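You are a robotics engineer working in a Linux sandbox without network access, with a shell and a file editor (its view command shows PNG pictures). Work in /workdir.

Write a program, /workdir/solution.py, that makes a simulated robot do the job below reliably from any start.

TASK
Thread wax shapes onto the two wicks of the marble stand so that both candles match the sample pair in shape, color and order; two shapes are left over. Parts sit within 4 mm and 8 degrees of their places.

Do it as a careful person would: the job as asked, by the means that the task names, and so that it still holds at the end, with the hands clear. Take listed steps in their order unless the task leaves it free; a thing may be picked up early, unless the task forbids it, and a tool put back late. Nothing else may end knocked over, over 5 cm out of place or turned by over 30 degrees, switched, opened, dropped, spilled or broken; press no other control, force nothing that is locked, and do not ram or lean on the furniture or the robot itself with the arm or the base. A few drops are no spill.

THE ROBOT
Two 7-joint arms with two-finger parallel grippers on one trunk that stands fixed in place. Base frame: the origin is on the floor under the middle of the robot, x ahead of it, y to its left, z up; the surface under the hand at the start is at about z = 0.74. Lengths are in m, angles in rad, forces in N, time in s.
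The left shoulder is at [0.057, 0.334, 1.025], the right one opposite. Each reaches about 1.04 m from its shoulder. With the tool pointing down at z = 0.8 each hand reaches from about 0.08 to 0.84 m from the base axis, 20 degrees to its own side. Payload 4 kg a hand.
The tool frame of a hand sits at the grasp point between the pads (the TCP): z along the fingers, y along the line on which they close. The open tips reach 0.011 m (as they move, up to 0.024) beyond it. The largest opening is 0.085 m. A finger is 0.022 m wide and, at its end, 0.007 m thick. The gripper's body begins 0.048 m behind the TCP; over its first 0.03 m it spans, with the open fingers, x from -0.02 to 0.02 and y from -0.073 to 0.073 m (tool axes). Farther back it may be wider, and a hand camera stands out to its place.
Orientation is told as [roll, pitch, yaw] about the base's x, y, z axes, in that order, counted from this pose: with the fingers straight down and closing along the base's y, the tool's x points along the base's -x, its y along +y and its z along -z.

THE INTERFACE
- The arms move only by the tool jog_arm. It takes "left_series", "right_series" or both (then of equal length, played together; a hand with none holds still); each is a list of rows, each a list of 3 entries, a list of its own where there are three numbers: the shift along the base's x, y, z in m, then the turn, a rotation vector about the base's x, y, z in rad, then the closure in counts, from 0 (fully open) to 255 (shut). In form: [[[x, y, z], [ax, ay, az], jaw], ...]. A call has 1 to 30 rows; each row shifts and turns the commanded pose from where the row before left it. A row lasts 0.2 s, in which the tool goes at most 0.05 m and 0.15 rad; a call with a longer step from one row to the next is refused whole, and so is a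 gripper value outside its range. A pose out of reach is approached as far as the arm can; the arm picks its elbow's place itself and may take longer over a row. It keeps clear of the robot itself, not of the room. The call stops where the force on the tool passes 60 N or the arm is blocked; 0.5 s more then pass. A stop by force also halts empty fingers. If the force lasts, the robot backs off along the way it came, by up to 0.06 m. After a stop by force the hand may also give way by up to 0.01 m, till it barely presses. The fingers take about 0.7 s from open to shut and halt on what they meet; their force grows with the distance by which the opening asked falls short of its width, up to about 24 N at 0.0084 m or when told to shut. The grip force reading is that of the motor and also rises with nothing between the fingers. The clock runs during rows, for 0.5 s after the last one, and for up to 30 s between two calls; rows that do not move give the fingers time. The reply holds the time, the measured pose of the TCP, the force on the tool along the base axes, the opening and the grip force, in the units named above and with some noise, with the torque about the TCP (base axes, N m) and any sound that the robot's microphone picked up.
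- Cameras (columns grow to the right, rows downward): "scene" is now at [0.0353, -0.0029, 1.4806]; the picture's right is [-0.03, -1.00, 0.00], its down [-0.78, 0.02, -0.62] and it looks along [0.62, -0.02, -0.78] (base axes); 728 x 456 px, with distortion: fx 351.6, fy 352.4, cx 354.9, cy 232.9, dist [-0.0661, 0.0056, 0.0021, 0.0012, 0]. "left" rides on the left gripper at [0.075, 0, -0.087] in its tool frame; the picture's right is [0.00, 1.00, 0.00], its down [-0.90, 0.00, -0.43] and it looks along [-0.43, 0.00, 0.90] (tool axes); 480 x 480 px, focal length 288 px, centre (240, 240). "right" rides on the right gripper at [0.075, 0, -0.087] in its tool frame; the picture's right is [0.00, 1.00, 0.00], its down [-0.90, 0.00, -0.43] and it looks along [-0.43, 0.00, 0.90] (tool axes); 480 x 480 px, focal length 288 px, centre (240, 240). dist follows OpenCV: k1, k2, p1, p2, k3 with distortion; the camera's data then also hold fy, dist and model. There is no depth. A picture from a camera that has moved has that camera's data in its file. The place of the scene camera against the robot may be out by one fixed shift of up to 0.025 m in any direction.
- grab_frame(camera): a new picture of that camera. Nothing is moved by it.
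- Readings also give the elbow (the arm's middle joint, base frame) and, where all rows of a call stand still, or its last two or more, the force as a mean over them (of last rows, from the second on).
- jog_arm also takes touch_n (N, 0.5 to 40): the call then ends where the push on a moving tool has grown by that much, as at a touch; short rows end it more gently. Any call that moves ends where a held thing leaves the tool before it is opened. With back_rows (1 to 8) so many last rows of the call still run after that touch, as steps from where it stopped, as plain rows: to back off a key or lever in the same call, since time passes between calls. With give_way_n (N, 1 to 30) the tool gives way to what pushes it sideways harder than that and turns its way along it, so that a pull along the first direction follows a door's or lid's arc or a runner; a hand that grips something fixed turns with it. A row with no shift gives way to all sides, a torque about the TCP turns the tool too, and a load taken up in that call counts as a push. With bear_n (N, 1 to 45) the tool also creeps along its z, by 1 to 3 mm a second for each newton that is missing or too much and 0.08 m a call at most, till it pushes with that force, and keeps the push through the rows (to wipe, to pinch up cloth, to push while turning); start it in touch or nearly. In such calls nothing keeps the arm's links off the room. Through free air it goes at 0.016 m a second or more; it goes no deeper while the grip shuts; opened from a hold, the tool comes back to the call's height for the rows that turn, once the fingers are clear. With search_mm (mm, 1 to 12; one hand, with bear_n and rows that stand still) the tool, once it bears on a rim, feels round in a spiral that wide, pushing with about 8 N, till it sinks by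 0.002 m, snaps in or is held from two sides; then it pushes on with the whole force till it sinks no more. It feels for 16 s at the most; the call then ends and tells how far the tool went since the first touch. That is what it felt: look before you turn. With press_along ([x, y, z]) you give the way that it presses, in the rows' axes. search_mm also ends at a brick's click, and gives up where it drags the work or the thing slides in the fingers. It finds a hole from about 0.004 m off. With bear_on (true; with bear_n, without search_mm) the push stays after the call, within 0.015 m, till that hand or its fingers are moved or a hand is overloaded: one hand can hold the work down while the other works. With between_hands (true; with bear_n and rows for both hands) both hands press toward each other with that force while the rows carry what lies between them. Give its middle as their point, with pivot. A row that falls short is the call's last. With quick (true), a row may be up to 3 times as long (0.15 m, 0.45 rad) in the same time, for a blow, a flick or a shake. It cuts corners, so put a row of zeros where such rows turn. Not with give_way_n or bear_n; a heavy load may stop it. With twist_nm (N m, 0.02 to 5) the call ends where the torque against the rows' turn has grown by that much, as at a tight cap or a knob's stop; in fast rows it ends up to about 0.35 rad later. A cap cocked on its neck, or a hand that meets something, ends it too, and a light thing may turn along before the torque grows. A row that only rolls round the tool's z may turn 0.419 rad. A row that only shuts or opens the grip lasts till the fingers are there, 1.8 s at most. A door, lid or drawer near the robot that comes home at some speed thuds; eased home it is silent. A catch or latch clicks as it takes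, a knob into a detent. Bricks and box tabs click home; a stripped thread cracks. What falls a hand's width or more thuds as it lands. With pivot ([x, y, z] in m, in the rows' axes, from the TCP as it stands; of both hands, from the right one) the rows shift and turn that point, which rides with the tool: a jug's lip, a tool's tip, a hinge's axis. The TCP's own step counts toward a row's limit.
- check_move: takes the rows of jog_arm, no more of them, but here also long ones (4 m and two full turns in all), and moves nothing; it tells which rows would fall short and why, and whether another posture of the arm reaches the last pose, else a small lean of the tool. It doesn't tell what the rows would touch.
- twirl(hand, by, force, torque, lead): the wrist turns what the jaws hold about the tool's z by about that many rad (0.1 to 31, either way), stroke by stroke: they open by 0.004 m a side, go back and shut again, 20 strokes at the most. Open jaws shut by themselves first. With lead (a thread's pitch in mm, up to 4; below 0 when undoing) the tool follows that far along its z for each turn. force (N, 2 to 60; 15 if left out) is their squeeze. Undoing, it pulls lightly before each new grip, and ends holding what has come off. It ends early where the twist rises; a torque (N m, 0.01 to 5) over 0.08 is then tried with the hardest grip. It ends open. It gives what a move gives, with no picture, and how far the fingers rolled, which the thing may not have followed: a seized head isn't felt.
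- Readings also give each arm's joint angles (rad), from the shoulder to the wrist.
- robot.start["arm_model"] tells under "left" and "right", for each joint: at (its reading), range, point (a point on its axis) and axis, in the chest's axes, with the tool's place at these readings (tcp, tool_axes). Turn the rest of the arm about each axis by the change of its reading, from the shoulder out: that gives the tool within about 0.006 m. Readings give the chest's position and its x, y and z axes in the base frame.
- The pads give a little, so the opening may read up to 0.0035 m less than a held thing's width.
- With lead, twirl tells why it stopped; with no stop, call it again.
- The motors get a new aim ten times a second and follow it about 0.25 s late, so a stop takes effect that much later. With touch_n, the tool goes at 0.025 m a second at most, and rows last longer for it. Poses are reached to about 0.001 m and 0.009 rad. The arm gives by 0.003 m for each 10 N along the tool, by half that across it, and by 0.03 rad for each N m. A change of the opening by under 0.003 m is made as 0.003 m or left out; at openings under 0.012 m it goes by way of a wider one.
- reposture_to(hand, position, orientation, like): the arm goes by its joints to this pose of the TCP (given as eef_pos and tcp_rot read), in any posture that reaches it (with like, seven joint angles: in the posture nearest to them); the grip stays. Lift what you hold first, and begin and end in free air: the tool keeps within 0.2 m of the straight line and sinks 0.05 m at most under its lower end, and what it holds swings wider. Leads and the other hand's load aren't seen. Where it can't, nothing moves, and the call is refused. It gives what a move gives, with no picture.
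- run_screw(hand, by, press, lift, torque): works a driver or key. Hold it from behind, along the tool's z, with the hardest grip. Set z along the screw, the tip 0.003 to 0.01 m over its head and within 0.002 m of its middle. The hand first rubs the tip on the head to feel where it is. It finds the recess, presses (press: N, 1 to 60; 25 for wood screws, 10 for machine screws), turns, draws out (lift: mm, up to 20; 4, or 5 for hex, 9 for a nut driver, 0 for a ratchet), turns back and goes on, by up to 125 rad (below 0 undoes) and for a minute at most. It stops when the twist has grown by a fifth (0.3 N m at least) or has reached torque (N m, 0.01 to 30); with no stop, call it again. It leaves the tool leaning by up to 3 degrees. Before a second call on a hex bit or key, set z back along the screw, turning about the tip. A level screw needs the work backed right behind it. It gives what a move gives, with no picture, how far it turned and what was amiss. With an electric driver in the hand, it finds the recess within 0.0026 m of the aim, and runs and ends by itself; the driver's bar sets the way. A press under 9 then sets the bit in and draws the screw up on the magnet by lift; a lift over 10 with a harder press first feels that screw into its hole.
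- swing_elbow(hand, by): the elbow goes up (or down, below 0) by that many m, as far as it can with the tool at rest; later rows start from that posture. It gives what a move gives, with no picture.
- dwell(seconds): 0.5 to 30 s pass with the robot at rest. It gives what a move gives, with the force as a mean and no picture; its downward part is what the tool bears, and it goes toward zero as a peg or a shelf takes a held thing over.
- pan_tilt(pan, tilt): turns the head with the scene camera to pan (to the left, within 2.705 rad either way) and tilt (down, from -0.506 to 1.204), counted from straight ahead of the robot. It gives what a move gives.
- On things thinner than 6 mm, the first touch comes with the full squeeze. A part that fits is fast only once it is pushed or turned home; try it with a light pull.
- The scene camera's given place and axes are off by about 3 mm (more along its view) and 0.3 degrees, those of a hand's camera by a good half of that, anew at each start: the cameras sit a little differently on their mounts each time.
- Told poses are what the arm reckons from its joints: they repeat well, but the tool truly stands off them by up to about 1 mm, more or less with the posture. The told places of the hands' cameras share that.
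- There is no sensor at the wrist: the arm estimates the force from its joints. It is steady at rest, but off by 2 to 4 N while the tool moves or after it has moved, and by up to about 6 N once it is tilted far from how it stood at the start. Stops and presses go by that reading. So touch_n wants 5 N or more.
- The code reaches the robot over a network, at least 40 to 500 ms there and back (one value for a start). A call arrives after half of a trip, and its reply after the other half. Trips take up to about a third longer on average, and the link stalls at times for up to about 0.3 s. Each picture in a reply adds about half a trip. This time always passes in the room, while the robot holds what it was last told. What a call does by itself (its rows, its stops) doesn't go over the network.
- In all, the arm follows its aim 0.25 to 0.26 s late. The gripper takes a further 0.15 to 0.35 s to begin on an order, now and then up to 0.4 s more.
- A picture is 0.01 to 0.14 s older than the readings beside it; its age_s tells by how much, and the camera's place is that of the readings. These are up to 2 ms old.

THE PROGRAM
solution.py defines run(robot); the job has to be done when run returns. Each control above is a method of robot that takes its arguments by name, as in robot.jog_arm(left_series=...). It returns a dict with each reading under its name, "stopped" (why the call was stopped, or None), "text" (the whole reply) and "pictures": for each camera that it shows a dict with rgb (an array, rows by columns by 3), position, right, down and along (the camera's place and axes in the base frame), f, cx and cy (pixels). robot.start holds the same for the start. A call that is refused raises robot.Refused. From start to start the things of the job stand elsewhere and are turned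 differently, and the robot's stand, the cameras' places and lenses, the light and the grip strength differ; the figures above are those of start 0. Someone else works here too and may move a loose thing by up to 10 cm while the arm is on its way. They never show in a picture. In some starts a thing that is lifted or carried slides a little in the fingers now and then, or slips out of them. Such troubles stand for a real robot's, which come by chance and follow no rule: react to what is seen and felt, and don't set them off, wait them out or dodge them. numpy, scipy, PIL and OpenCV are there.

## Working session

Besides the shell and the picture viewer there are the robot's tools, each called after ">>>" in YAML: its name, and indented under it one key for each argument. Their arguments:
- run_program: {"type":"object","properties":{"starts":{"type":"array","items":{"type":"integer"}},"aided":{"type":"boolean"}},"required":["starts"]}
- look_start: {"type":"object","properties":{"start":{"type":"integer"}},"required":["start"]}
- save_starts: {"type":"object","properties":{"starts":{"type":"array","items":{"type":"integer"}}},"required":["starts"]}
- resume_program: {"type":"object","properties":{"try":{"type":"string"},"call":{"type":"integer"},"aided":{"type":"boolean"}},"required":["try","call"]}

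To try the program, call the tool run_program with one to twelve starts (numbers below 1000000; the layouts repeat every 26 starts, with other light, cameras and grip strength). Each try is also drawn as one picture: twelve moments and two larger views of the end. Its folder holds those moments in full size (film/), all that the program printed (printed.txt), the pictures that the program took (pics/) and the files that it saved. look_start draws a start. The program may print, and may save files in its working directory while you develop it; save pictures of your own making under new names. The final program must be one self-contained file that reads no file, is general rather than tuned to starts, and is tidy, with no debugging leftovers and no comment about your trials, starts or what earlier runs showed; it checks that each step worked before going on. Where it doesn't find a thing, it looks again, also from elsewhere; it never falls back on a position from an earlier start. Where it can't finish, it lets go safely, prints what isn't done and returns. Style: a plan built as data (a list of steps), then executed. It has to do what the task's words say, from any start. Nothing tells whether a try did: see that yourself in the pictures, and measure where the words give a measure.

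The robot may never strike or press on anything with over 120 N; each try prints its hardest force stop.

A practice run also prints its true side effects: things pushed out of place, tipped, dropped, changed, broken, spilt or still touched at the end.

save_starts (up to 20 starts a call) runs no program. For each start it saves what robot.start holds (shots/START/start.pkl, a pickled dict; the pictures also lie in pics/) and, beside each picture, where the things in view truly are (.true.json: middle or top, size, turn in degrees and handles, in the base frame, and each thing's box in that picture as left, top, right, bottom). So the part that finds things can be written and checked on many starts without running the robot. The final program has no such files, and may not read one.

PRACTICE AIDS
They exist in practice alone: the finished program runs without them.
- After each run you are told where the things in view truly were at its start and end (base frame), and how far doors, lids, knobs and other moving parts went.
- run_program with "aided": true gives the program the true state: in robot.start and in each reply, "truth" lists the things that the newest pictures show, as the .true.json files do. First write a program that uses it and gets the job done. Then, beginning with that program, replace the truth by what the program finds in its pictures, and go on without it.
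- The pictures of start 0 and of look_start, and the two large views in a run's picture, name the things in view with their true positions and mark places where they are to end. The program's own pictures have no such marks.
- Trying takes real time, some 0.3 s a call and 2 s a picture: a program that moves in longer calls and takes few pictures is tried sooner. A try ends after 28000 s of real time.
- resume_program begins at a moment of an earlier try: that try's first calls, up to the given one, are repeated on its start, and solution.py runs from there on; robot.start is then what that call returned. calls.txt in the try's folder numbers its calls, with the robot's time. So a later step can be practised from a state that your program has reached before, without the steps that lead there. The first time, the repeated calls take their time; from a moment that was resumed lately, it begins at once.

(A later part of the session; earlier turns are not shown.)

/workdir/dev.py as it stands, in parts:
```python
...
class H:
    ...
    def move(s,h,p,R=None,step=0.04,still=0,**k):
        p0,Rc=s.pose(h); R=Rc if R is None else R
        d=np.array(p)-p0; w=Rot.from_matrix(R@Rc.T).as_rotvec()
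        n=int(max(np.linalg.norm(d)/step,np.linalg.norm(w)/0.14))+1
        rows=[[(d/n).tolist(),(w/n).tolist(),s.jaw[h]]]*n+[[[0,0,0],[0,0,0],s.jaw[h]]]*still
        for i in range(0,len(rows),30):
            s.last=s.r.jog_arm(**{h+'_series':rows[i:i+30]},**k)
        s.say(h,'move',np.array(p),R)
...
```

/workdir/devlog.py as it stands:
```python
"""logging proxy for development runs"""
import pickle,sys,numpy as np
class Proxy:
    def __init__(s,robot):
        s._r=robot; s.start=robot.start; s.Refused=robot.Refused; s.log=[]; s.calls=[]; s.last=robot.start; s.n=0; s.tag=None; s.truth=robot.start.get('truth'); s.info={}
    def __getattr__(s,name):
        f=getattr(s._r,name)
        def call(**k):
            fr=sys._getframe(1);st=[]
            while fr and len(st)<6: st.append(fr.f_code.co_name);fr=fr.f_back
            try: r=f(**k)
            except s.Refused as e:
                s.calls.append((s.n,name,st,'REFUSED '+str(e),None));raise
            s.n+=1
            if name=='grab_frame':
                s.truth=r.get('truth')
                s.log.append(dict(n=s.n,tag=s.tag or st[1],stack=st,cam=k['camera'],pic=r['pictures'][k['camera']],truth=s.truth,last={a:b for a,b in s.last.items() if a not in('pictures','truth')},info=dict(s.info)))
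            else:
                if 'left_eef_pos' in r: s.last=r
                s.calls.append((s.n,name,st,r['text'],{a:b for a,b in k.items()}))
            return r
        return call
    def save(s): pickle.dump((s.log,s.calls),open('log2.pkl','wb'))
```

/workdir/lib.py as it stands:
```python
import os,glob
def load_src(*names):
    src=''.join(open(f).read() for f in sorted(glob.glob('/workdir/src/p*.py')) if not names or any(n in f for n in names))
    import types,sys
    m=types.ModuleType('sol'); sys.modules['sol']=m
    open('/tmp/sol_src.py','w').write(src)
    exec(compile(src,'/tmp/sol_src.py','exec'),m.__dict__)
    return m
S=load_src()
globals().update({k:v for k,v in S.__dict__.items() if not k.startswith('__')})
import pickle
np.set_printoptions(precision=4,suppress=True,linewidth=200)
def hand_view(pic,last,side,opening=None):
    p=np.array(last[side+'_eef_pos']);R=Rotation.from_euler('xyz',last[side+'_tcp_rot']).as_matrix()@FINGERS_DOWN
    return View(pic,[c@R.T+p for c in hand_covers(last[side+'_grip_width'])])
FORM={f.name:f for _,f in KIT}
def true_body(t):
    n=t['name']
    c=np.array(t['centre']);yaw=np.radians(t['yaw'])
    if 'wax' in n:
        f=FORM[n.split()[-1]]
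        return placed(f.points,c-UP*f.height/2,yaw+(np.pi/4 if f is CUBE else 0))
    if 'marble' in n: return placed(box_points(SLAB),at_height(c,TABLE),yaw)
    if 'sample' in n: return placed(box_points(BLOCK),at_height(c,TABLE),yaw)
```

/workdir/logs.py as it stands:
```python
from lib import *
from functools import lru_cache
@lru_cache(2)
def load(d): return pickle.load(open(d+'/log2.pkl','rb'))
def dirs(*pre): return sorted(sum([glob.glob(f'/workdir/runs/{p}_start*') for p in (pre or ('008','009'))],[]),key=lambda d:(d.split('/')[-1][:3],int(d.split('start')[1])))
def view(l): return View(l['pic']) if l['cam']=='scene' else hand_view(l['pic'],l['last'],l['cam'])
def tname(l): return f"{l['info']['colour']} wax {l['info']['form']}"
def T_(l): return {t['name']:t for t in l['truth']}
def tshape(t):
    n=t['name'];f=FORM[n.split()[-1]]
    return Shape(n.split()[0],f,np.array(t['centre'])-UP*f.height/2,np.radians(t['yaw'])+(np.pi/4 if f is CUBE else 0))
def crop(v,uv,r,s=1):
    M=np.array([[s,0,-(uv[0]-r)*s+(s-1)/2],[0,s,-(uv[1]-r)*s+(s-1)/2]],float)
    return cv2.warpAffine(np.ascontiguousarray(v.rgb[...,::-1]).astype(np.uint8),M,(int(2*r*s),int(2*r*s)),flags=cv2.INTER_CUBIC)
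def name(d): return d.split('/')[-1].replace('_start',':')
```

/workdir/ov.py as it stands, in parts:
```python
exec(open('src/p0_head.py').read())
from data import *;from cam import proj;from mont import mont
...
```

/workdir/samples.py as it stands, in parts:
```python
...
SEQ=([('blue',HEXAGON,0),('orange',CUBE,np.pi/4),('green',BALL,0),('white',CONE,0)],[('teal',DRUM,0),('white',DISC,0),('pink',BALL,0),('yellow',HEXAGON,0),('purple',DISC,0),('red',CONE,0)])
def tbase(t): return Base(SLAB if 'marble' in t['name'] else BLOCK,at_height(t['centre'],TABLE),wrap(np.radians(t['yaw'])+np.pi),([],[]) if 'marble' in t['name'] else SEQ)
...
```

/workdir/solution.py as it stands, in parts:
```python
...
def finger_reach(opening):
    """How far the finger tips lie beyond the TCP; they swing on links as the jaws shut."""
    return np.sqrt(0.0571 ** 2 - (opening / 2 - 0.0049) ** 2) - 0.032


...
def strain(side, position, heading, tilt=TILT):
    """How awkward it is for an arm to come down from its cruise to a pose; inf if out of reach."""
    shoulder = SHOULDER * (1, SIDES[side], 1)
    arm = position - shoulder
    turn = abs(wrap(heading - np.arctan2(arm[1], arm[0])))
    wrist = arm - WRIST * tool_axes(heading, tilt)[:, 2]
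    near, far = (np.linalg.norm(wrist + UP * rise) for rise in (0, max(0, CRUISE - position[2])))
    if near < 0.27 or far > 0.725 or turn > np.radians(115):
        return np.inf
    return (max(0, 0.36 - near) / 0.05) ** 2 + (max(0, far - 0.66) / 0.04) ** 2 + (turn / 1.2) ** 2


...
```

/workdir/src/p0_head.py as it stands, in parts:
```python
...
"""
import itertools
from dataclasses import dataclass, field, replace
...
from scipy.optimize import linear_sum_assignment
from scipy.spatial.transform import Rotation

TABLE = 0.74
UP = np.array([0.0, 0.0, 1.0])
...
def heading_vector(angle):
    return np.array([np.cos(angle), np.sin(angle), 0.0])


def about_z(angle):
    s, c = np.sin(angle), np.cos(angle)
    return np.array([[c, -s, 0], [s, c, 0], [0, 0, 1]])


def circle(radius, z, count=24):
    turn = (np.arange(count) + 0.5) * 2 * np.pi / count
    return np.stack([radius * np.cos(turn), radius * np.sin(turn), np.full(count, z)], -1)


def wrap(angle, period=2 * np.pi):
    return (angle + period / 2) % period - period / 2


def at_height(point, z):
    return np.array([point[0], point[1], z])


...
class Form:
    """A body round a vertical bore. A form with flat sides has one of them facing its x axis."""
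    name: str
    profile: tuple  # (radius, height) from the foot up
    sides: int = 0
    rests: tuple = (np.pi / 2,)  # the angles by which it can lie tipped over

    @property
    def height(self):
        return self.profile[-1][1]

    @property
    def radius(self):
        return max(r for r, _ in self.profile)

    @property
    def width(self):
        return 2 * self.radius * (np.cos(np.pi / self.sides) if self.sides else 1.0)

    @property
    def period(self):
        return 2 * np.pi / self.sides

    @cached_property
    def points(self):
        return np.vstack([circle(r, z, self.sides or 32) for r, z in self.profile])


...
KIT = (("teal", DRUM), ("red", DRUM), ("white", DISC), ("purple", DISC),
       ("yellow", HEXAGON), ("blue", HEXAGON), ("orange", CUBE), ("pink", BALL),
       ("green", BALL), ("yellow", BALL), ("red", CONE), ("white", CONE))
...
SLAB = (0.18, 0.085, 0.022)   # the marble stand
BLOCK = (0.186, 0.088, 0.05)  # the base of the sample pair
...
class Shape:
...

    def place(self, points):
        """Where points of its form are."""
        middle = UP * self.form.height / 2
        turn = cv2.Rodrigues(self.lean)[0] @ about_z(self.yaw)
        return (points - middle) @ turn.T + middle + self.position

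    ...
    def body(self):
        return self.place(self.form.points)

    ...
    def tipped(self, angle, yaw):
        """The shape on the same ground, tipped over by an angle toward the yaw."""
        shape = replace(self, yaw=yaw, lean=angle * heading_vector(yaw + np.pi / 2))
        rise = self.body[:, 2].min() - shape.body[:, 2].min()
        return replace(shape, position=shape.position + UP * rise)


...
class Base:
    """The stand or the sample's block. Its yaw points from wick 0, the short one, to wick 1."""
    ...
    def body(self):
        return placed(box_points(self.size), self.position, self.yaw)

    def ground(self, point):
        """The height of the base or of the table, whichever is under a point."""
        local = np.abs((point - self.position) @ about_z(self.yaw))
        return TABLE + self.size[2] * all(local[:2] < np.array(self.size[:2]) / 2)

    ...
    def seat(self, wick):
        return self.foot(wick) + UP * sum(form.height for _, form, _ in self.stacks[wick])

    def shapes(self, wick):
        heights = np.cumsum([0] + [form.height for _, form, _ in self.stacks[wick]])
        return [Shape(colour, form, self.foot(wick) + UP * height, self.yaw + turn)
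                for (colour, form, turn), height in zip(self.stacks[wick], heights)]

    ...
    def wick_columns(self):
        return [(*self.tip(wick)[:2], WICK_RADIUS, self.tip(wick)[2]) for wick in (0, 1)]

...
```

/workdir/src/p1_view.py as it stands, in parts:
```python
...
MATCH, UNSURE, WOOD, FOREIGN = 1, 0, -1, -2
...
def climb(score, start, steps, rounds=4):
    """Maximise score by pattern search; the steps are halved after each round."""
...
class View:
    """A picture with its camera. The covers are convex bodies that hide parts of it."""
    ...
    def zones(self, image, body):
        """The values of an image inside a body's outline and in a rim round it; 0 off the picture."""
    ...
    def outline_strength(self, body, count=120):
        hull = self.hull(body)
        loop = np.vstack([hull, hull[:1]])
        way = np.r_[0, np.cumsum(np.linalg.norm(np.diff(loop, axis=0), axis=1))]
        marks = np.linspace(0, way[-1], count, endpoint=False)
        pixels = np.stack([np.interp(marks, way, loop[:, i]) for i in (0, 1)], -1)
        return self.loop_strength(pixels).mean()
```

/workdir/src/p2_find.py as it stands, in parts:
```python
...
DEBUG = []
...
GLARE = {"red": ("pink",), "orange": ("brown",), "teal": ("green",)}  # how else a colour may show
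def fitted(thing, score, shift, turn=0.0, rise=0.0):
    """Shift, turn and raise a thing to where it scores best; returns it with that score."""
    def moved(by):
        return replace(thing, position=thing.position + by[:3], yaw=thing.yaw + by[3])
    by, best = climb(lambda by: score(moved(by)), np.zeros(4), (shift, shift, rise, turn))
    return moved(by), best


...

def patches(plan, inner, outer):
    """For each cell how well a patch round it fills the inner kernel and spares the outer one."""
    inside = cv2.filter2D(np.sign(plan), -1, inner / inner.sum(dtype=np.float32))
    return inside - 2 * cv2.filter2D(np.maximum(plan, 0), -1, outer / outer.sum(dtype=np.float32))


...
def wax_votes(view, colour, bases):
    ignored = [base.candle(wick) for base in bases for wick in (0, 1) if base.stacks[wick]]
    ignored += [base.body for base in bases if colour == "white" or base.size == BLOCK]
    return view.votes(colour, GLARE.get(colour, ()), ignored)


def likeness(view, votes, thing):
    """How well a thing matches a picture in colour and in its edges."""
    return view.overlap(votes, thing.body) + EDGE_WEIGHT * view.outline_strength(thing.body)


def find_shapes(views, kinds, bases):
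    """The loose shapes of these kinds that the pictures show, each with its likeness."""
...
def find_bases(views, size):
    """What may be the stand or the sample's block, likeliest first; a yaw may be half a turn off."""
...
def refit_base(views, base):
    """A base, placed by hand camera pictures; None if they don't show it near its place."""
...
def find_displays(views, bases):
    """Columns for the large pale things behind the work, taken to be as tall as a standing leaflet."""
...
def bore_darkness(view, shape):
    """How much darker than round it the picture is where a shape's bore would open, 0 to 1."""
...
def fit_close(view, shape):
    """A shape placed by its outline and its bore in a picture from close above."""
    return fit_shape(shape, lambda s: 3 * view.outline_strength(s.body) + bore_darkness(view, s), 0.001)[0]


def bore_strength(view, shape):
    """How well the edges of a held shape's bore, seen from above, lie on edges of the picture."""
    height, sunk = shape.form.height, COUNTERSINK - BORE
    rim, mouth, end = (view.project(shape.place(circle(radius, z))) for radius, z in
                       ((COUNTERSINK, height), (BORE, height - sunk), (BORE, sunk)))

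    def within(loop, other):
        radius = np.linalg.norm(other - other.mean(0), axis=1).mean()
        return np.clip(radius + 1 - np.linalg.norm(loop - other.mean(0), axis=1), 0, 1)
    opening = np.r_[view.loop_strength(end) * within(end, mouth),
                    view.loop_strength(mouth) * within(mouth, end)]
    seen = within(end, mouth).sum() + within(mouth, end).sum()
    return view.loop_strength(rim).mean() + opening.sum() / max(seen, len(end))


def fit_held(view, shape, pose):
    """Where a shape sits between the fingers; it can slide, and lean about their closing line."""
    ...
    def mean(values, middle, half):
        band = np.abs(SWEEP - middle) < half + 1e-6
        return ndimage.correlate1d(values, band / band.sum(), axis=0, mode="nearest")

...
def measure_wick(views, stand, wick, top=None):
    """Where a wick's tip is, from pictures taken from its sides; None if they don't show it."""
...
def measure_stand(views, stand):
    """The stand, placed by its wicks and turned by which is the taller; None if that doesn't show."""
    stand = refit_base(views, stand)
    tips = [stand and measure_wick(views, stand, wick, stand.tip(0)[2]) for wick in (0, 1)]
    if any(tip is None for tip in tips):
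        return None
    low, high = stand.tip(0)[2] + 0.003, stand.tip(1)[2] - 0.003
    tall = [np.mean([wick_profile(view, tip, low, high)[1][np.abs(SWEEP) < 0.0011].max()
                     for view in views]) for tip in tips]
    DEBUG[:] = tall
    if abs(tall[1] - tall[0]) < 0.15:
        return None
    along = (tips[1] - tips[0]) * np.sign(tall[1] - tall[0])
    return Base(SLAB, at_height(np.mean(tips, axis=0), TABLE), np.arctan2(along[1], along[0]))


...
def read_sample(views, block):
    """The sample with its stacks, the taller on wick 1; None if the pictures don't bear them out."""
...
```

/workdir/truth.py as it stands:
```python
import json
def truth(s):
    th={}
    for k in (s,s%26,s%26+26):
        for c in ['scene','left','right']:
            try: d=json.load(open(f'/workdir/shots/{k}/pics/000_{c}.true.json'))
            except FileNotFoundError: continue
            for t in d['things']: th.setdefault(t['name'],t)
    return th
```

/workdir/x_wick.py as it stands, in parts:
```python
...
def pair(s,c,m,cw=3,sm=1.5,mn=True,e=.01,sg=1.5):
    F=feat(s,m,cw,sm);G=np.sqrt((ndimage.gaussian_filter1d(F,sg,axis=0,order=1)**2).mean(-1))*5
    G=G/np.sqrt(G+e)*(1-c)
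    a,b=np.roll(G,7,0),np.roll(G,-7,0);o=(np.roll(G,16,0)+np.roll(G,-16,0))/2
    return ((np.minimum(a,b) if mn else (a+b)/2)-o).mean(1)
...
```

View /workdir/v/a.png

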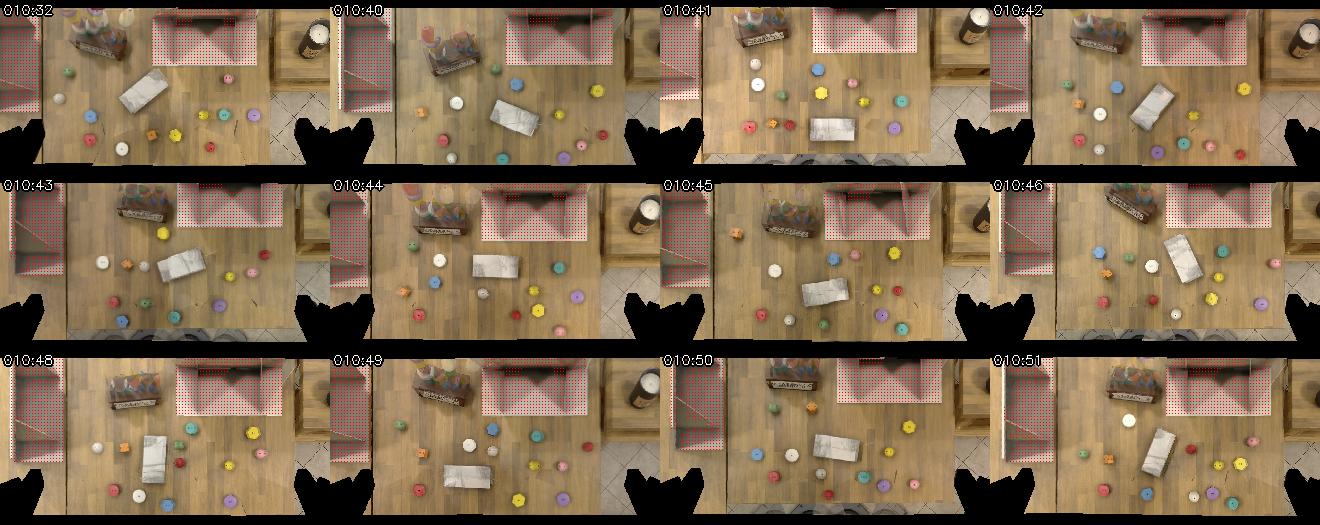

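```bash
cd /workdir; cp -r src src_old; python - <<'EOF'
p='src/p0_head.py';s=open(p).read()
s=s.replace('''    @cached_property
    def points(self):''','''    @property
    def waist(self):
        """The height at which it is widest."""
        return np.mean([z for r, z in self.profile if r == self.radius])

    @cached_property
    def points(self):''')
s=s.replace('''    def place(self, points):
        """Where points of its form are."""''','''    @property
    def lying(self):
        return np.linalg.norm(self.lean) > np.pi / 4

    def moved(self, shift, turn=0.0):
        return replace(self, position=self.position + shift, yaw=self.yaw + turn,
                       lean=about_z(turn) @ self.lean)

    def place(self, points):
        """Where points of its form are."""''')
s=s.replace('''        rise = self.body[:, 2].min() - shape.body[:, 2].min()
        return replace(shape, position=shape.position + UP * rise)
''','''        return shape.moved(UP * (self.bottom - shape.bottom))
''')
s=s.replace('''    @property
    def column(self):''','''    @property
    def bottom(self):
        return self.body[:, 2].min()

    @property
    def column(self):''')
s=s.replace('''    def ground(self, point):''','''    def moved(self, shift, turn=0.0):
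        return replace(self, position=self.position + shift, yaw=self.yaw + turn)

    def ground(self, point):''')
open(p,'w').write(s)

p='src/p2_find.py';s=open(p).read()
old=s[s.index('    def moved(by):\n        return replace(thing'):s.index('def patches')]
s=s.replace(old,'''    by, best = climb(lambda by: score(thing.moved(by[:3], by[3])), np.zeros(4), (shift, shift, rise, turn))
    return thing.moved(by[:3], by[3]), best


def fit_shape(shape, score, shift, rise=0.0):
    if shape.lying or not shape.form.sides:
        return fitted(shape, score, shift, 0.08 * shape.lying, rise)
    shape, _ = fitted(shape, score, shift)
    turns = np.linspace(0, shape.form.period, 8, endpoint=False)
    shape = max((shape.moved(0, turn) for turn in turns), key=score)
    return fitted(shape, score, shift / 2, 0.08, rise)


''')
s=s.replace('''def bore_strength(view, shape):''','''def examine(view, shape, bases):
    """How a loose shape stands or lies, from a picture above it; None if it isn't near its place."""
    votes = wax_votes(view, shape.colour, bases)
    upright, match = fit_shape(shape.tipped(0, shape.yaw), partial(likeness, view, votes), 0.003)
    upright = fit_close(view, upright)
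    if match > 0.8 and bore_darkness(view, upright) > 0.5:
        return upright

    def score(other):
        return likeness(view, votes, other) + 0.3 * bore_darkness(view, other)
    tipped = [fitted(upright.tipped(angle, yaw), score, 0.003, 0.15)[0]
              for angle in shape.form.rests for yaw in np.radians(np.arange(0, 360, 30))]
    best = max([upright] + tipped, key=score)
    return fit_close(view, best) if likeness(view, votes, best) > 0.65 else None


def fit_threaded(view, shape):
    """A shape on a wick, with its height and turn as a picture shows them; None if it isn't there."""
    votes = view.votes(shape.colour, GLARE.get(shape.colour, ()))

    def share(other):
        inside, _ = view.zones(votes, other.body)
        return np.sum(inside == MATCH) / max(np.sum(inside != UNSURE), inside.size / 3)
    shape, _ = fit_shape(shape, lambda s: share(s) + view.outline_strength(s.body), 0.0, rise=0.003)
    DEBUG[:] = [share(shape), view.outline_strength(shape.body)]
    return shape if share(shape) > 0.8 else None


def bore_strength(view, shape):''')
s=s.replace('''    return Base(SLAB, at_height(np.mean(tips, axis=0), TABLE), np.arctan2(along[1], along[0]))''','''    return replace(stand, position=at_height(np.mean(tips, axis=0), TABLE), yaw=direction_of(along))''')
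open(p,'w').write(s)

p='src/p0_head.py';s=open(p).read()
s=s.replace('''def about_z(angle):''','''def direction_of(vector):
    return np.arctan2(vector[1], vector[0])


def distance(a, b):
    """How far two points are apart, seen from above."""
    return np.linalg.norm((a - b)[:2])


def about_z(angle):''')
open(p,'w').write(s)
EOF
cat > src/p3_hand.py <<'EOF'


# ---------------------------------------------------------------- the hand and its reach

SIDES = {"left": 1, "right": -1}
SHOULDERS = {side: np.array([0.057, 0.334 * sign, 1.025]) for side, sign in SIDES.items()}
FINGERS_DOWN = np.diag([-1.0, 1.0, -1.0])
CAMERA = np.array([0.075, 0.0, -0.087])  # in the tool frame
WRIST = 0.3095          # behind the TCP
OPEN = 0.085
PLAY = 0.016            # by which the jaws open wider than a shape
SQUEEZE = 0.005         # by which they are told to shut further
TILT = np.radians(38)   # puts the hand's camera straight above the lowest corner of the fingers
AHEAD = 0.005           # of the TCP lies that corner, and with it the bore of a held shape
HOLD = 0.0265           # height of the TCP over the foot of a held shape
CARRY = TABLE + 0.07    # heights of the TCP: with a shape, low over the other shapes,
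SIGHT = TABLE + 0.21    # with a shape, above the wicks,
CRUISE = TABLE + 0.23   # empty,
SURVEY = TABLE + 0.32   # and above all that is on the table


@dataclass(frozen=True)
class Pose:
    """The fingers lean by the tilt from straight down toward the heading; the camera is on top."""
    position: np.ndarray
    heading: float
    tilt: float = TILT

    @property
    def axes(self):
        s, c = np.sin(self.tilt), np.cos(self.tilt)
        return about_z(self.heading) @ np.array([[c, 0, s], [0, -1, 0], [s, 0, -c]])

    def at(self, z):
        return replace(self, position=at_height(self.position, z))

    def shifted(self, ahead=0.0, left=0.0, up=0.0):
        return replace(self, position=self.position + about_z(self.heading) @ (ahead, left, up))


@dataclass(frozen=True)
class Grip:
    """A shape between the fingers of a hand, as both stand at one moment."""
    side: str
    pose: Pose
    shape: Shape

    @property
    def width(self):
        return np.ptp(self.shape.body @ self.pose.axes[:, 1])

    @property
    def upright_tilt(self):
        """The tilt of the hand at which the shape would be upright."""
        return self.pose.tilt - self.shape.lean @ self.pose.axes[:, 1]

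    @property
    def spheres(self):
        """Those of the hand with room to open, and a ring of them for the shape."""
        ring = circle(self.shape.column[2] - 0.005, self.shape.bottom + 0.005, 8)
        ring = np.c_[ring + at_height(self.shape.position, 0), np.full(8, 0.005)]
        return np.vstack([hand_spheres(self.pose, self.width + PLAY), ring])

    def carried_to(self, pose):
        shape, rotation = self.shape, pose.axes @ self.pose.axes.T
        half, turn = UP * shape.form.height / 2, pose.heading - self.pose.heading
        middle = rotation @ (shape.position + half - self.pose.position) + pose.position
        lean = cv2.Rodrigues(rotation @ cv2.Rodrigues(shape.lean)[0] @ about_z(-turn))[0].ravel()
        return Grip(self.side, pose, replace(shape, position=middle - half, yaw=shape.yaw + turn, lean=lean))

    def aimed_at(self, point, heading, tilt=TILT):
        """The grip, carried so that the lower mouth of the shape's bore is at a point."""
        mouth = self.carried_to(Pose(np.zeros(3), heading, tilt)).shape.place(np.zeros(3))
        return self.carried_to(Pose(point - mouth, heading, tilt))


def finger_reach(opening):
    """How far the finger tips lie beyond the TCP; they swing on links as the jaws shut."""
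    return np.sqrt(0.0571 ** 2 - (opening / 2 - 0.0049) ** 2) - 0.032


def hand_covers(pose, opening):
    """The parts of the gripper that its camera sees, as convex bodies."""
    half, tip = opening / 2, finger_reach(opening)
    pad = [(x, half + y, z) for x in (-0.011, 0.011) for y in (0, 0.009) for z in (tip, tip - 0.04)]
    links = [(x, half + y, tip + z) for x in (-0.012, 0.016)
             for y, z in ((0.004, -0.03), (0.004, -0.075), (0.012, -0.02), (0.028, -0.036),
                          (0.05, -0.068), (0.05, -0.08))]
    palm = [(x, y, z) for x in (-0.04, 0.04) for y in (-0.06, 0.06) for z in (-0.076, -0.08)]
    palm += [(x, y, -0.048) for x in (-0.018, 0.018) for y in (-0.06, 0.06)]
    fingers = [np.array(part) * (1, side, 1) for part in (pad, links) for side in (1, -1)]
    return [part @ pose.axes.T + pose.position for part in fingers + [np.array(palm)]]


def hand_spheres(pose, opening):
    """Fingers, links, camera and wrist as rows of x, y, z and radius."""
    half, tip = opening / 2, finger_reach(opening)
    joints = np.array([(half + 0.002, tip - 0.005, 0.005), (half + 0.004, tip - 0.036, 0.006),
                       (half + 0.025, tip - 0.051, 0.007), (0.062, -0.08, 0.008),
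                       (0.03, -0.085, 0.008)])
    finger = np.vstack([np.linspace(a, b, 5) for a, b in itertools.pairwise(joints)])
    spheres = [(x, side * y, z, r) for y, z, r in finger for x in (-0.006, 0.006) for side in (1, -1)]
    spheres += [(0, y, -0.068, 0.02) for y in (-0.02, 0, 0.02)] + [(0, 0, -0.112, 0.04)]
    spheres += [(0, 0, -z, 0.048) for z in np.linspace(0.16, WRIST, 7)]
    spheres = np.array(spheres + [(*CAMERA, 0.02)])
    return np.c_[spheres[:, :3] @ pose.axes.T + pose.position, spheres[:, 3]]


def gaps(spheres, columns):
    """How far each sphere is beside and above each column (x, y, radius, top)."""
    columns, radii = np.asarray(columns), spheres[:, 3:]
    return (cdist(spheres[:, :2], columns[:, :2]) - columns[:, 2] - radii,
            spheres[:, 2:3] - radii - columns[:, 3])


def clearance(spheres, columns):
    return np.maximum(*gaps(spheres, columns)).min()


def lift_needed(spheres, columns, margin):
    beside, above = gaps(spheres, columns)
    return max(0.0, np.where(beside < margin, margin - above, 0).max())


def tightness(spheres, columns):
    """The cost of coming close to things; inf if there is no room."""
    room = clearance(spheres, columns)
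    return np.inf if room < 0.002 else (max(0, 0.012 - room) / 0.005) ** 2


def bearing(side, point):
    return direction_of(point - SHOULDERS[side])


def facing(side, base):
    """The heading square to a base's long side, as far as an arm can turn to it."""
    straight = bearing(side, base.position)
    return straight + np.clip(wrap(base.yaw + np.pi / 2 - straight, np.pi), -0.8, 0.8)


def strain(side, pose):
    """How awkward it is for an arm to come down from its cruise to a pose; inf if out of reach."""
    turn = abs(wrap(pose.heading - bearing(side, pose.position))) if pose.tilt > 0.1 else 0
    wrist = pose.position - WRIST * pose.axes[:, 2] - SHOULDERS[side]
    near, far = (np.linalg.norm(wrist + UP * rise) for rise in (0, max(0, CRUISE - pose.position[2])))
    if near < 0.27 or far > 0.725 or turn > np.radians(115):
        return np.inf
    return (max(0, 0.36 - near) / 0.05) ** 2 + (max(0, far - 0.66) / 0.04) ** 2 + (turn / 1.2) ** 2
EOF
sed -i 's/^from scipy.spatial.transform/from scipy.spatial.distance import cdist\nfrom scipy.spatial.transform/' src/p0_head.py
cat > src/p4_motion.py <<'EOF'


class Failure(Exception):
    """The job can't go on."""


class Setback(Exception):
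    """An attempt didn't work and may be made anew."""


class Hand:
    """One arm with its gripper and its camera."""
    REST_POSTURE = [-0.4, 0.35, 0.0, 1.5, -0.4, 0.7, 0.7]

    def __init__(self, robot, side):
        self.robot, self.side, self.jaw = robot, side, 0
        self.rest = Pose(np.array([0.62, 0.5 * SIDES[side], SURVEY + 0.05]), 0.0)
        self.camera_error = np.zeros(3)  # in the tool frame
        self.note(robot.start)

    def note(self, reply):
        """Keep the readings of a reply; returns why its call was stopped, or None."""
        self.position = np.array(reply[f"{self.side}_eef_pos"])
        self.axes = Rotation.from_euler("xyz", reply[f"{self.side}_tcp_rot"]).as_matrix() @ FINGERS_DOWN
        self.opening = reply[f"{self.side}_grip_width"]
        self.holding = reply[f"{self.side}_grasp_force"] > 5
        return reply["stopped"]

    @property
    def pose(self):
        heading = np.arctan2(self.axes[0, 1], -self.axes[1, 1])
        tilt = np.arctan2(self.axes[:, 2] @ heading_vector(heading), -self.axes[2, 2])
        return Pose(self.position, heading, tilt)

    def numbers(self, pose):
        """A pose as five numbers, with the heading so that it never turns by way of the shoulder."""
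        straight = bearing(self.side, pose.position)
        return np.array([*pose.position, straight + wrap(pose.heading - straight), pose.tilt])

    def way(self, poses, stride=0.025, turn=0.1):
        """The poses, a short step apart, that lead from where the hand is through those given."""
        steps = []
        for a, b in itertools.pairwise(map(self.numbers, [self.pose, *poses])):
            count = int(max(np.linalg.norm((b - a)[:3]) / stride, np.hypot(*(b - a)[3:]) / turn)) + 1
            steps += [Pose(p[:3], *p[3:]) for p in np.linspace(a, b, count + 1)[1:]]
        return steps

    def rows(self, way):
        places = [(self.position, self.axes)] + [(pose.position, pose.axes) for pose in way]
        return [[(q - p).tolist(), Rotation.from_matrix(b @ a.T).as_rotvec().tolist(), self.jaw]
                for (p, a), (q, b) in itertools.pairwise(places)]

    def still(self, count):
        return [[[0, 0, 0], [0, 0, 0], self.jaw]] * count

    def play(self, rows, **options):
        """Run the rows; returns why they were stopped, or None."""
        for start in range(0, len(rows), 30):
            series = {f"{self.side}_series": rows[start:start + 30]}
            stopped = self.note(self.robot.jog_arm(**series, **options))
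            if stopped:
                return stopped
        return None

    def reaches(self, *poses):
        rows = self.rows(self.way(poses, stride=0.4, turn=0.7))
        return "fall short" not in self.robot.check_move(**{f"{self.side}_series": rows})["text"]

    def go(self, *poses):
        stopped = self.play(self.rows(self.way(poses)) + self.still(2))
        if stopped:
            raise Setback(stopped)

    def align(self, pose):
        """Go to a pose and work off what the arm falls short of it."""
        for _ in range(4):
            self.go(pose)
            if distance(self.position, pose.position) < 0.0004:
                break
        if np.linalg.norm(self.position - pose.position) > 0.003:
            raise Setback(f"the {self.side} hand doesn't reach its place")

    def move_to_height(self, z, stride=0.025, **options):
        """Go straight up or down; returns why that was stopped, or None."""
        count = int(abs(z - self.position[2]) / stride) + 1
        row = [[0, 0, (z - self.position[2]) / count], [0, 0, 0], self.jaw]
        return self.play([row] * count, **options)

    def rise_to(self, z):
        if z > self.position[2]:
            self.move_to_height(z)

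    def feel_down_to(self, z):
        return self.move_to_height(z, stride=0.005, touch_n=8)

    def set_opening(self, width):
        """The jaws take this opening along with the next move."""
        self.jaw = int(np.clip(round(255 * (1 - width / OPEN)), 0, 255))

    def move_jaws(self, width):
        self.set_opening(width)
        self.play(self.still(3))

    def look(self, *covers):
        picture = self.robot.grab_frame(camera=self.side)["pictures"][self.side]
        picture = {**picture, "position": picture["position"] - self.axes @ self.camera_error}
        return View(picture, hand_covers(self.pose, self.opening) + list(covers))

    def park(self):
        """Go out of the way, into a posture that leaves all joints room to turn."""
        self.rise_to(self.rest.position[2])
        orientation = Rotation.from_matrix(self.rest.axes @ FINGERS_DOWN).as_euler("xyz")
        try:
            self.note(self.robot.reposture_to(hand=self.side, position=self.rest.position.tolist(),
                                              orientation=orientation.tolist(), like=self.REST_POSTURE))
        except self.robot.Refused:
            self.go(self.rest)
EOF
cat > src/p5_plan.py <<'EOF'


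# ---------------------------------------------------------------- planning

ALL_ROUND = np.radians(np.arange(0, 360, 10))
TABLE_COLUMN = (0.0, 0.0, 2.0, TABLE)


@dataclass(frozen=True)
class Step:
    """Thread a shape onto a wick, turned by an angle against the stand."""
    wick: int
    colour: str
    form: Form
    turn: float

    def __str__(self):
        return f"{self.colour} {self.form.name} on the {('short', 'tall')[self.wick]} wick"

    @property
    def kind(self):
        return self.colour, self.form


def make_plan(sample):
    """The steps by their heights, so that neither candle gets in the way of work on the other."""
    steps = [(shape.position[2], Step(wick, *part)) for wick in (0, 1)
             for shape, part in zip(sample.shapes(wick), sample.stacks[wick])]
    return [step for _, step in sorted(steps, key=lambda entry: entry[0])]


def grip_styles(shape):
    """The ways to take a shape: what it costs, the headings, the tilt, and the bore ahead of the TCP."""
    form = shape.form
    if shape.lying:
        return [(0, [shape.yaw], 0.0, 0.0)]
    if not form.sides:
        return [(0, ALL_ROUND, TILT, AHEAD)]
    flats = shape.yaw + np.pi / 2 + form.period * np.arange(form.sides)
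    return [(0, flats, TILT, AHEAD), (1.5, flats, TILT, -AHEAD), (4, flats + form.period / 2, TILT, AHEAD)]


@dataclass
class Scene:
    """What is known of the table."""
    stand: Base = None
    sample: Base = None
    displays: list = field(default_factory=list)
    loose: dict = field(default_factory=dict)   # shapes by their kinds
    places: list = field(default_factory=list)  # where shapes stood at first
    failed: list = field(default_factory=list)  # grips that led to a setback

    @property
    def bases(self):
        return [base for base in (self.stand, self.sample) if base]

    @property
    def kinds(self):
        """The kinds that aren't threaded."""
        threaded = [part[:2] for stack in self.stand.stacks for part in stack]
        return [kind for kind in KIT if kind not in threaded]

    def columns(self, without=None):
        columns = [shape.column for kind, shape in self.loose.items() if kind != without]
        return columns + [column for base in self.bases for column in base.columns()] + self.displays

    def note(self, views, wanted=()):
        """Take over the shapes that pictures show clearly, and the wanted ones if at all."""
        for kind in wanted:
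            self.loose.pop(kind, None)
        for shape, score in find_shapes(views, self.kinds, self.bases):
            if score > 0.8 or shape.kind in wanted:
                self.loose[shape.kind] = shape

    def release(self, grip, step):
        """The best way to let go of a held shape on its wick: the cost and the grip at that moment."""
        stand, headings = self.stand, ALL_ROUND
        if step.form.sides:
            headings = (grip.pose.heading + stand.yaw + step.turn - grip.shape.yaw
                        + step.form.period * np.arange(step.form.sides))
        others, options = np.array(self.sample.columns() + self.displays), []
        for heading in headings:
            seated = grip.aimed_at(stand.seat(step.wick), heading)
            cost = strain(grip.side, seated.pose) + tightness(seated.spheres, others)
            options.append((cost + self.hold_back(seated, step) / 0.015, seated))
        return min(options, key=lambda option: option[0])

    def hold_back(self, seated, step):
        """How far above its seat a shape has to be let go, for the hand to keep clear of the wicks."""
        columns = self.stand.wick_columns() + [shape.column for shape in self.stand.shapes(1 - step.wick)]
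        return lift_needed(hand_spheres(seated.pose, seated.width + PLAY), columns, 0.005)

    def grips(self, shape, step):
        """The grips that can take a shape and bring it to its wick, best first."""
        columns, options = np.array(self.columns(without=shape.kind)), []
        waist = at_height(shape.place(UP * shape.form.waist), shape.bottom + HOLD)

        def cost(grip):
            failures = sum(other.side == grip.side and other.shape.kind == shape.kind
                           and abs(wrap(other.pose.heading - grip.pose.heading)) < 0.3
                           for other in self.failed)
            reach = strain(grip.side, grip.pose) + abs((waist - SHOULDERS[grip.side])[1])
            return reach + tightness(grip.spheres, columns) + failures
        for side, (extra, headings, tilt, ahead) in itertools.product(SIDES, grip_styles(shape)):
            grip = min((Grip(side, Pose(waist, heading, tilt).shifted(-ahead), shape)
                        for heading in headings), key=cost)
            options.append((cost(grip) + extra + (0 if shape.lying else self.release(grip, step)[0]), grip))
        return [grip for total, grip in sorted(options, key=lambda option: option[0]) if total < np.inf]

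    def free_spot(self, grip):
        """The grip as it puts its shape down, as upright as can be, where it can be taken anew."""
        columns, options = np.array(self.columns(without=grip.shape.kind)), []
        tilt = np.clip(grip.upright_tilt, np.radians(25), np.radians(75))
        for a, b in itertools.combinations_with_replacement(self.places, 2):
            spot = (a + b) / 2
            crowding = max(0, 0.04 - clearance(np.array([[*spot, 0.026]]), columns)) / 0.01
            for heading in bearing(grip.side, spot) + np.array([-0.6, 0, 0.6]):
                down = grip.aimed_at(spot, heading, tilt)
                lift = lift_needed(down.spheres, [TABLE_COLUMN], 0.001)
                down = grip.carried_to(down.pose.shifted(up=lift))
                cost = strain(grip.side, down.pose) + tightness(down.spheres, columns)
                options.append((cost + crowding + 5 * distance(spot, grip.pose.position), down))
        return min(options, key=lambda option: option[0])[1]
EOF
cat > src/p6_job.py <<'EOF'


# ---------------------------------------------------------------- the job

ATTEMPTS = 8
# Rounds of places (x, y toward a hand's own side) from which the table is looked at.
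SURVEY_ROUNDS = (((0.55, 0.44), (0.55, 0.15)),
                 ((0.47, 0.30), (0.47, 0.03), (0.68, 0.03), (0.68, 0.30)))


class Job:
    """Works with one hand at a time, while the other one is parked."""

    def __init__(self, robot):
        self.hands = {side: Hand(robot, side) for side in SIDES}
        self.hand = self.hands["left"]
        self.scene = Scene()
        self.grip = None  # that of the attempt under way

    # ------------------------------------------------------------ getting about

    def use(self, side):
        if side != self.hand.side:
            self.hand.park()
            self.hand = self.hands[side]
        return self.hand

    def travel(self, goal, grip=None):
        """Go to a pose, or over it, rising on the way as far as the things on the table call for."""
        hand, way = self.hand, [self.hand.pose, *self.hand.way([goal])]
        columns = np.array(self.scene.columns(without=grip and grip.shape.kind) + [TABLE_COLUMN])
        spheres = [grip.carried_to(pose).spheres if grip else hand_spheres(pose, OPEN) for pose in way]
        lifts = ndimage.maximum_filter1d([lift_needed(s, columns, 0.025) for s in spheres], 3)
        hand.go(*(pose.shifted(up=lift) for pose, lift in zip(way, lifts)))

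    def carry(self, grip, goal):
        """Bring a shape under or over a pose low above the table, so that it never can fall far."""
        self.hand.go(self.hand.pose.at(max(CARRY, self.hand.position[2])))
        self.travel(goal.at(CARRY), grip)

    def look_from(self, pose):
        self.hand.set_opening(OPEN)
        self.travel(pose)
        return self.hand.look()

    # ------------------------------------------------------------ getting to know the table

    def survey(self, places):
        views = []
        for side in sorted(SIDES, key=lambda side: side != self.hand.side):
            self.use(side).rise_to(SURVEY)
            views += [self.look_from(Pose(np.array([x, y * SIDES[side], SURVEY]), 0.0)) for x, y in places]
        return views

    def look_around(self):
        """Find the stand, the sample, the loose shapes and what else is in the way."""
        scene, views = self.scene, []
        for hand in self.hands.values():
            hand.park()
        for places in SURVEY_ROUNDS:
            views += self.survey(places)
            slabs, blocks = find_bases(views, SLAB), find_bases(views, BLOCK)
            scene.displays = find_displays(views, slabs[:1] + blocks[:1])
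            scene.stand = scene.stand or self.first_confirmed(slabs, self.view_stand)
            scene.sample = scene.sample or self.first_confirmed(blocks, self.view_sample)
            if scene.stand and scene.sample:
                break
        else:
            raise Failure(f"the {'sample' if scene.stand else 'stand'} can't be made out")
        scene.displays = find_displays(views, scene.bases)
        scene.note(views, wanted=KIT)
        scene.places = [shape.position for shape in scene.loose.values()]
        for side in sorted(SIDES, key=lambda side: side != self.hand.side):
            self.calibrate(self.use(side))

    @staticmethod
    def first_confirmed(candidates, view):
        tries = (view(base, aside) for base in candidates[:3] for aside in (0, 0.3, -0.3))
        return next(filter(None, tries), None)

    def view_stand(self, slab, aside):
        pose = Pose(at_height(slab.position, CRUISE), facing(self.hand.side, slab) + aside, np.radians(45))
        return measure_stand([self.look_from(pose.shifted(-0.11, left)) for left in (0.05, -0.05)], slab)

    def view_sample(self, block, aside):
        side = min(SIDES, key=lambda side: distance(block.position, SHOULDERS[side]))
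        pose = Pose(at_height(block.position, CRUISE), facing(self.use(side).side, block) + aside, np.radians(68))
        views = [self.look_from(pose.shifted(-0.17))]
        block = refit_base(views, block)
        return block and read_sample(views, block)

    def calibrate(self, hand):
        """Find how far a hand's camera is off its told place, from one shape seen at two headings."""
        def poses(shape):
            return [Pose(at_height(shape.position, SIGHT), bearing(hand.side, shape.position) + turn)
                    for turn in (-0.8, 0.8)]

        def cost(shape):
            return distance(shape.position, hand.rest.position) + sum(
                strain(hand.side, pose) + tightness(hand_spheres(pose, OPEN), self.scene.columns())
                for pose in poses(shape))
        for shape in sorted(self.scene.loose.values(), key=cost)[:3]:
            one, other = (examine(self.look_from(pose), shape, self.scene.bases) for pose in poses(shape))
            if one and other:
                turns = np.subtract(*(about_z(pose.heading) for pose in poses(shape)))
                error = np.linalg.lstsq(turns, one.position - other.position, rcond=None)[0]
                if np.linalg.norm(error) < 0.007:
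                    hand.camera_error = error @ Pose(error, 0.0).axes
                    return

    def search(self, kind):
        """The loose shape of a kind, looked for anew if its place isn't known; None if it's nowhere."""
        for places in SURVEY_ROUNDS:
            if kind not in self.scene.loose:
                self.scene.note(self.survey(places), wanted=[kind])
        return self.scene.loose.get(kind)

    # ------------------------------------------------------------ picking up

    def choose_grip(self, shape, step):
        for grip in self.scene.grips(shape, step):
            hand, poses = self.use(grip.side), [grip.pose.at(CRUISE), grip.pose]
            if not shape.lying:
                seated = self.scene.release(grip, step)[1].pose
                poses += [seated.at(CARRY).shifted(-0.08), seated.at(CRUISE), seated]
            if hand.reaches(*poses):
                return grip
            hand.park()
            if hand.reaches(*poses):
                return grip
        raise Failure(f"there is no room to take the {shape}")

    def approach(self, step):
        """Bring a hand over a step's shape; returns the grip for it, or None if the shape is nowhere."""
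        scene = self.scene
        for _ in range(ATTEMPTS):
            shape = self.search(step.kind)
            if not shape:
                return None
            view = self.look_from(self.choose_grip(shape, step).pose.at(CRUISE))
            scene.note([view], wanted=[step.kind])
            seen = scene.loose.get(step.kind)
            if seen and distance(seen.position, shape.position) < 0.03:
                seen = scene.loose[step.kind] = examine(view, seen, scene.bases)
                if seen:
                    return self.choose_grip(seen, step)
                del scene.loose[step.kind]
        return None

    def pick(self, grip):
        """Take a shape as planned, after a look from close by; returns the grip as it came out."""
        hand, planned = self.hand, grip.shape
        self.travel(grip.pose.at(CRUISE))
        hand.set_opening(grip.width + PLAY)
        hand.go(grip.pose.shifted(up=0.055))
        shape = examine(hand.look(), planned, self.scene.bases)
        if not shape or shape.lying != planned.lying or distance(shape.position, planned.position) > 0.005:
            raise Setback("it isn't as it was")
        pose = replace(grip.pose, position=grip.pose.position + shape.position - planned.position)
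        hand.align(pose.shifted(up=0.045))
        if hand.feel_down_to(pose.position[2]):
            raise Setback("the fingers met something")
        hand.move_jaws(grip.width - SQUEEZE)
        if not hand.holding or abs(hand.opening - grip.width) > 0.005:
            hand.move_jaws(grip.width + PLAY)
            raise Setback("the fingers didn't get it")
        return Grip(hand.side, hand.pose, fit_close(hand.look(), shape))

    def set_down(self, grip):
        hand, down = self.hand, self.scene.free_spot(grip)
        self.carry(grip, down.pose)
        hand.feel_down_to(down.pose.position[2])
        hand.move_jaws(hand.opening + PLAY)

    # ------------------------------------------------------------ threading

    def sight_wick(self, grip, seated, wick):
        """Measure a wick with the camera of the hand that holds the shape, and move the stand to it."""
        stand, views = self.scene.stand, []
        poses = [seated.pose.at(SIGHT).shifted(-back, left)
                 for back, left in ((0.08, 0.055), (0.08, -0.055), (0.11, -0.04), (0.11, 0.04))]
        self.carry(grip, poses[0])
        for pose in poses:
            self.travel(pose, grip)
            views.append(self.hand.look(grip.carried_to(self.hand.pose).shape.body))
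            tip = measure_wick(views, stand, wick)
            if tip is not None:
                self.scene.stand = stand.moved(tip - stand.tip(wick))
                return
        raise Setback("the wick doesn't show")

    def line_up(self, grip, step):
        """Bring the bore upright and just above the wick; returns the grip as it then is."""
        hand, stand = self.hand, self.scene.stand
        aim, tilt = stand.tip(step.wick) + UP * 0.012, TILT
        over = grip.aimed_at(aim, self.scene.release(grip, step)[1].pose.heading)
        self.travel(over.pose.at(SIGHT), grip)
        for _ in range(3):
            hand.align(over.pose)
            shape, score = fit_held(hand.look(), over.carried_to(hand.pose).shape, hand.pose)
            grip = self.grip = Grip(hand.side, hand.pose, shape)
            if score < 0.6 or abs(grip.upright_tilt - TILT) > np.radians(14):
                raise Setback("it has slid in the fingers")
            if abs(grip.upright_tilt - tilt) > np.radians(3):
                tilt = grip.upright_tilt
            twist = wrap(shape.yaw - stand.yaw - step.turn, step.form.period) if step.form.sides else 0
            over = grip.aimed_at(aim, hand.pose.heading - twist, tilt)
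            if distance(over.pose.position, hand.position) < 0.0015 and abs(tilt - hand.pose.tilt) < 0.02:
                break
        hand.align(over.pose)
        return over

    def lower(self, over, step):
        """Guide a shape down its wick and let go of it."""
        hand, stand = self.hand, self.scene.stand
        seated = over.aimed_at(stand.seat(step.wick), over.pose.heading, over.pose.tilt)
        hand.feel_down_to(seated.pose.position[2] + self.scene.hold_back(seated, step) + 0.001)
        depth = stand.tip(step.wick)[2] - over.carried_to(hand.pose).shape.position[2]
        if hand.holding and depth < 0.012:
            raise Setback("it doesn't go onto the wick")
        hand.move_jaws(over.width + PLAY)
        hand.rise_to(CRUISE)

    def inspect(self, step):
        """The shape of a step as it sits on its wick; None if it isn't there."""
        stand = self.scene.stand
        wanted = Shape(*step.kind, stand.seat(step.wick), stand.yaw + step.turn)
        straight = bearing(self.hand.side, wanted.position)
        for heading in (straight + np.clip(wrap(self.hand.pose.heading - straight), -0.8, 0.8), straight):
            view = self.look_from(Pose(at_height(wanted.position, CRUISE), heading).shifted(-0.12))
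            shape = fit_threaded(view, wanted)
            if shape:
                return shape
        return None

    # ------------------------------------------------------------ one step

    def attempt(self, step):
        """One try at a step; returns whether its shape is on the wick now."""
        grip = self.grip = self.approach(step)
        if grip:
            grip = self.grip = self.pick(grip)
            if grip.shape.lying:
                raise Setback("it has to be stood up")
            self.sight_wick(grip, self.scene.release(grip, step)[1], step.wick)
            self.lower(self.line_up(grip, step), step)
        self.scene.loose.pop(step.kind, None)
        shape = self.inspect(step)
        if not shape and not grip:
            raise Failure(f"the {step.colour} {step.form.name} is nowhere to be seen")
        return bool(shape)

    def free_hand(self):
        """Put down what the hand may hold, and raise it."""
        hand = self.hand
        if hand.holding:
            if distance(hand.position, self.scene.stand.position) < 0.07:
                hand.rise_to(SIGHT)
            self.set_down(self.grip.carried_to(hand.pose))
        hand.rise_to(CRUISE)

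    def recover(self, step):
        """After a setback: empty the hand and see where the shape is now."""
        if self.grip:
            self.scene.failed.append(self.grip)
        for _ in range(2):
            with suppress(Setback):
                self.free_hand()
                above = Pose(self.hand.position, bearing(self.hand.side, self.hand.position))
                return self.scene.note([self.look_from(above)], wanted=[step.kind])
        raise Failure(f"the {self.hand.side} hand is stuck")

    def do(self, step):
        for _ in range(ATTEMPTS):
            try:
                if self.attempt(step):
                    self.scene.stand.stacks[step.wick].append((*step.kind, step.turn))
                    return
            except Setback as setback:
                print(f"{step}: trying again ({setback})")
                self.recover(step)
        raise Failure(f"{ATTEMPTS} attempts came to nothing")

    def withdraw(self):
        with suppress(Setback):
            self.free_hand()
            self.hand.park()


def run(robot):
    job, plan = Job(robot), None
    try:
        job.look_around()
        plan = make_plan(job.scene.sample)
        while plan:
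            job.do(plan[0])
            plan.pop(0)
        print("Both candles match the sample pair.")
    except (Failure, Setback, robot.Refused) as trouble:
        print(f"Stopped: {trouble}. Not done: {', '.join(map(str, plan or ['both candles']))}.")
    job.withdraw()
EOF
sed -i 's/^import itertools/import itertools\nfrom contextlib import suppress/' src/p0_head.py
python - <<'EOF'
p='/workdir/lib.py';s=open(p).read()
s=s.replace("""    return View(pic,[c@R.T+p for c in hand_covers(last[side+'_grip_width'])])""","""    H=Hand.__new__(Hand);H.side=side;H.note(last)
    return View(pic,hand_covers(H.pose,last[side+'_grip_width']))""")
open(p,'w').write(s)
EOF
cat > plan_test.py <<'EOF'
from samples import *
from truth import truth
from multiprocessing import Pool
def world(T):
    sc=Scene()
    for n,t in T.items():
        if 'wax' in n: s=tshape(t);sc.loose[s.kind]=s
        if 'marble' in n: sc.stand=tbase(t)
        if 'sample' in n: sc.sample=tbase(t)
    sh=np.array(T['yellow wax ball']['centre'][:2])-(.616,-.138)
    sc.sample=sc.sample or Base(BLOCK,np.array([.9+sh[0],.25+sh[1],TABLE]),np.pi/2,SEQ)
    sc.displays=[(x+sh[0],y+sh[1],.006,1.01) for x in np.arange(.815,1.05,.012) for y in np.arange(-.33,.05,.012)]+[(x+sh[0],y+sh[1],.006,1.01) for x in np.arange(.64,1.05,.012) for y in np.arange(.52,.7,.012)]
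    sc.places=[s.position for s in sc.loose.values()]
    return sc
def one(s):
    sc=world(truth(s));line=[]
    for st in make_plan(sc.sample):
        sh=sc.loose.get(st.kind)
        if sh:
            G=sc.grips(sh,st)
            if not G: line.append(f'{sh} NONE')
            else:
                g=G[0];c,seated=sc.release(g,st);lift=sc.hold_back(seated,st);cl=clearance(g.spheres,sc.columns(st.kind));ah=(sh.position-g.pose.position)@heading_vector(g.pose.heading);sr=strain(g.side,g.pose)
                corner=g.width>sh.form.width+.002
                if c>3 or sr>3 or cl<.007 or lift>.025 or corner or sh.form.sides and lift>.004: line.append(f'{sh}:{g.side[0]} {sr:.1f}/{c:.1f} cl{cl*1e3:.0f} lift{lift*1e3:.0f} ah{ah*1e3:.0f}'+' CORNER'*int(corner))
            del sc.loose[st.kind]
        sc.stand.stacks[st.wick].append((*st.kind,st.turn))
    return f'{s} '+' | '.join(line)
if __name__=='__main__':
    with Pool(2) as p: print('\n'.join(p.map(one,range(26))))
EOF
export OMP_NUM_THREADS=1; time python plan_test.py
```

```text
multiprocessing.pool.RemoteTraceback: 
"""
Traceback (most recent call last):
  File "/workdir/plan_test.py", line 16, in one
    sc=world(truth(s));line=[]
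  File "/workdir/plan_test.py", line 10, in world
    sh=np.array(T['yellow wax ball']['centre'][:2])-(.616,-.138)
                ~^^^^^^^^^^^^^^^^^^^
KeyError: 'yellow wax ball'
"""

The above exception was the direct cause of the following exception:

Traceback (most recent call last):
  File "/workdir/plan_test.py", line 30, in <module>
    with Pool(2) as p: print('\n'.join(p.map(one,range(26))))
                                       ~~~~~^^^^^^^^^^^^^^^
KeyError: 'yellow wax ball'

real	0m46.529s
user	1m0.330s
sys	0m27.368s
```

```bash
cd /workdir; sed -i "s/    sh=np.array(T\['yellow wax ball'\]\['centre'\]\[:2\])-(.616,-.138)/    sh=np.array(T['yellow wax ball']['centre'][:2])-(.616,-.138) if 'yellow wax ball' in T else np.array(T['red wax drum']['centre'][:2])-(.521,.323)/" plan_test.py; export OMP_NUM_THREADS=1; time python plan_test.py
cat > dev_wrap.py <<'EOF'


import sys; sys.path.insert(0,'/workdir')
from devlog import Proxy
_run=run
def run(robot):
    R=Proxy(robot)
    try: _run(R)
    finally: R.save()
EOF
python - <<'EOF'
p='/workdir/devlog.py';s=open(p).read()
s=s.replace("""            while fr and len(st)<6: st.append(fr.f_code.co_name);fr=fr.f_back
""","""            while fr and len(st)<9:
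                st.append(fr.f_code.co_name)
                if fr.f_code.co_name=='do':
                    q=fr.f_locals['step'];j=fr.f_locals['self'];s.info=dict(colour=q.colour,form=q.form.name,wick=q.wick,count=[len(x) for x in j.scene.stand.stacks],stand=(*j.scene.stand.position,j.scene.stand.yaw),err=j.hand.camera_error.copy())
                fr=fr.f_back
            st=[x for x in st if x not in('look_from','<genexpr>','<listcomp>')]
""")
open(p,'w').write(s)
EOF
cat src/p*.py dev_wrap.py > solution.py
```

```text
0 
1 
2 
3 
4 
5 
6 
7 orange cube NONE
8 
9 
10 
11 
12 
13 
14 
15 
16 
17 yellow hexagon:l 0.1/0.1 cl23 lift0 ah5 CORNER
18 
19 orange cube:l 0.1/0.3 cl14 lift0 ah5 CORNER
20 
21 
22 
23 
24 
25 
real	0m54.294s
user	1m9.496s
sys	0m31.525s
```

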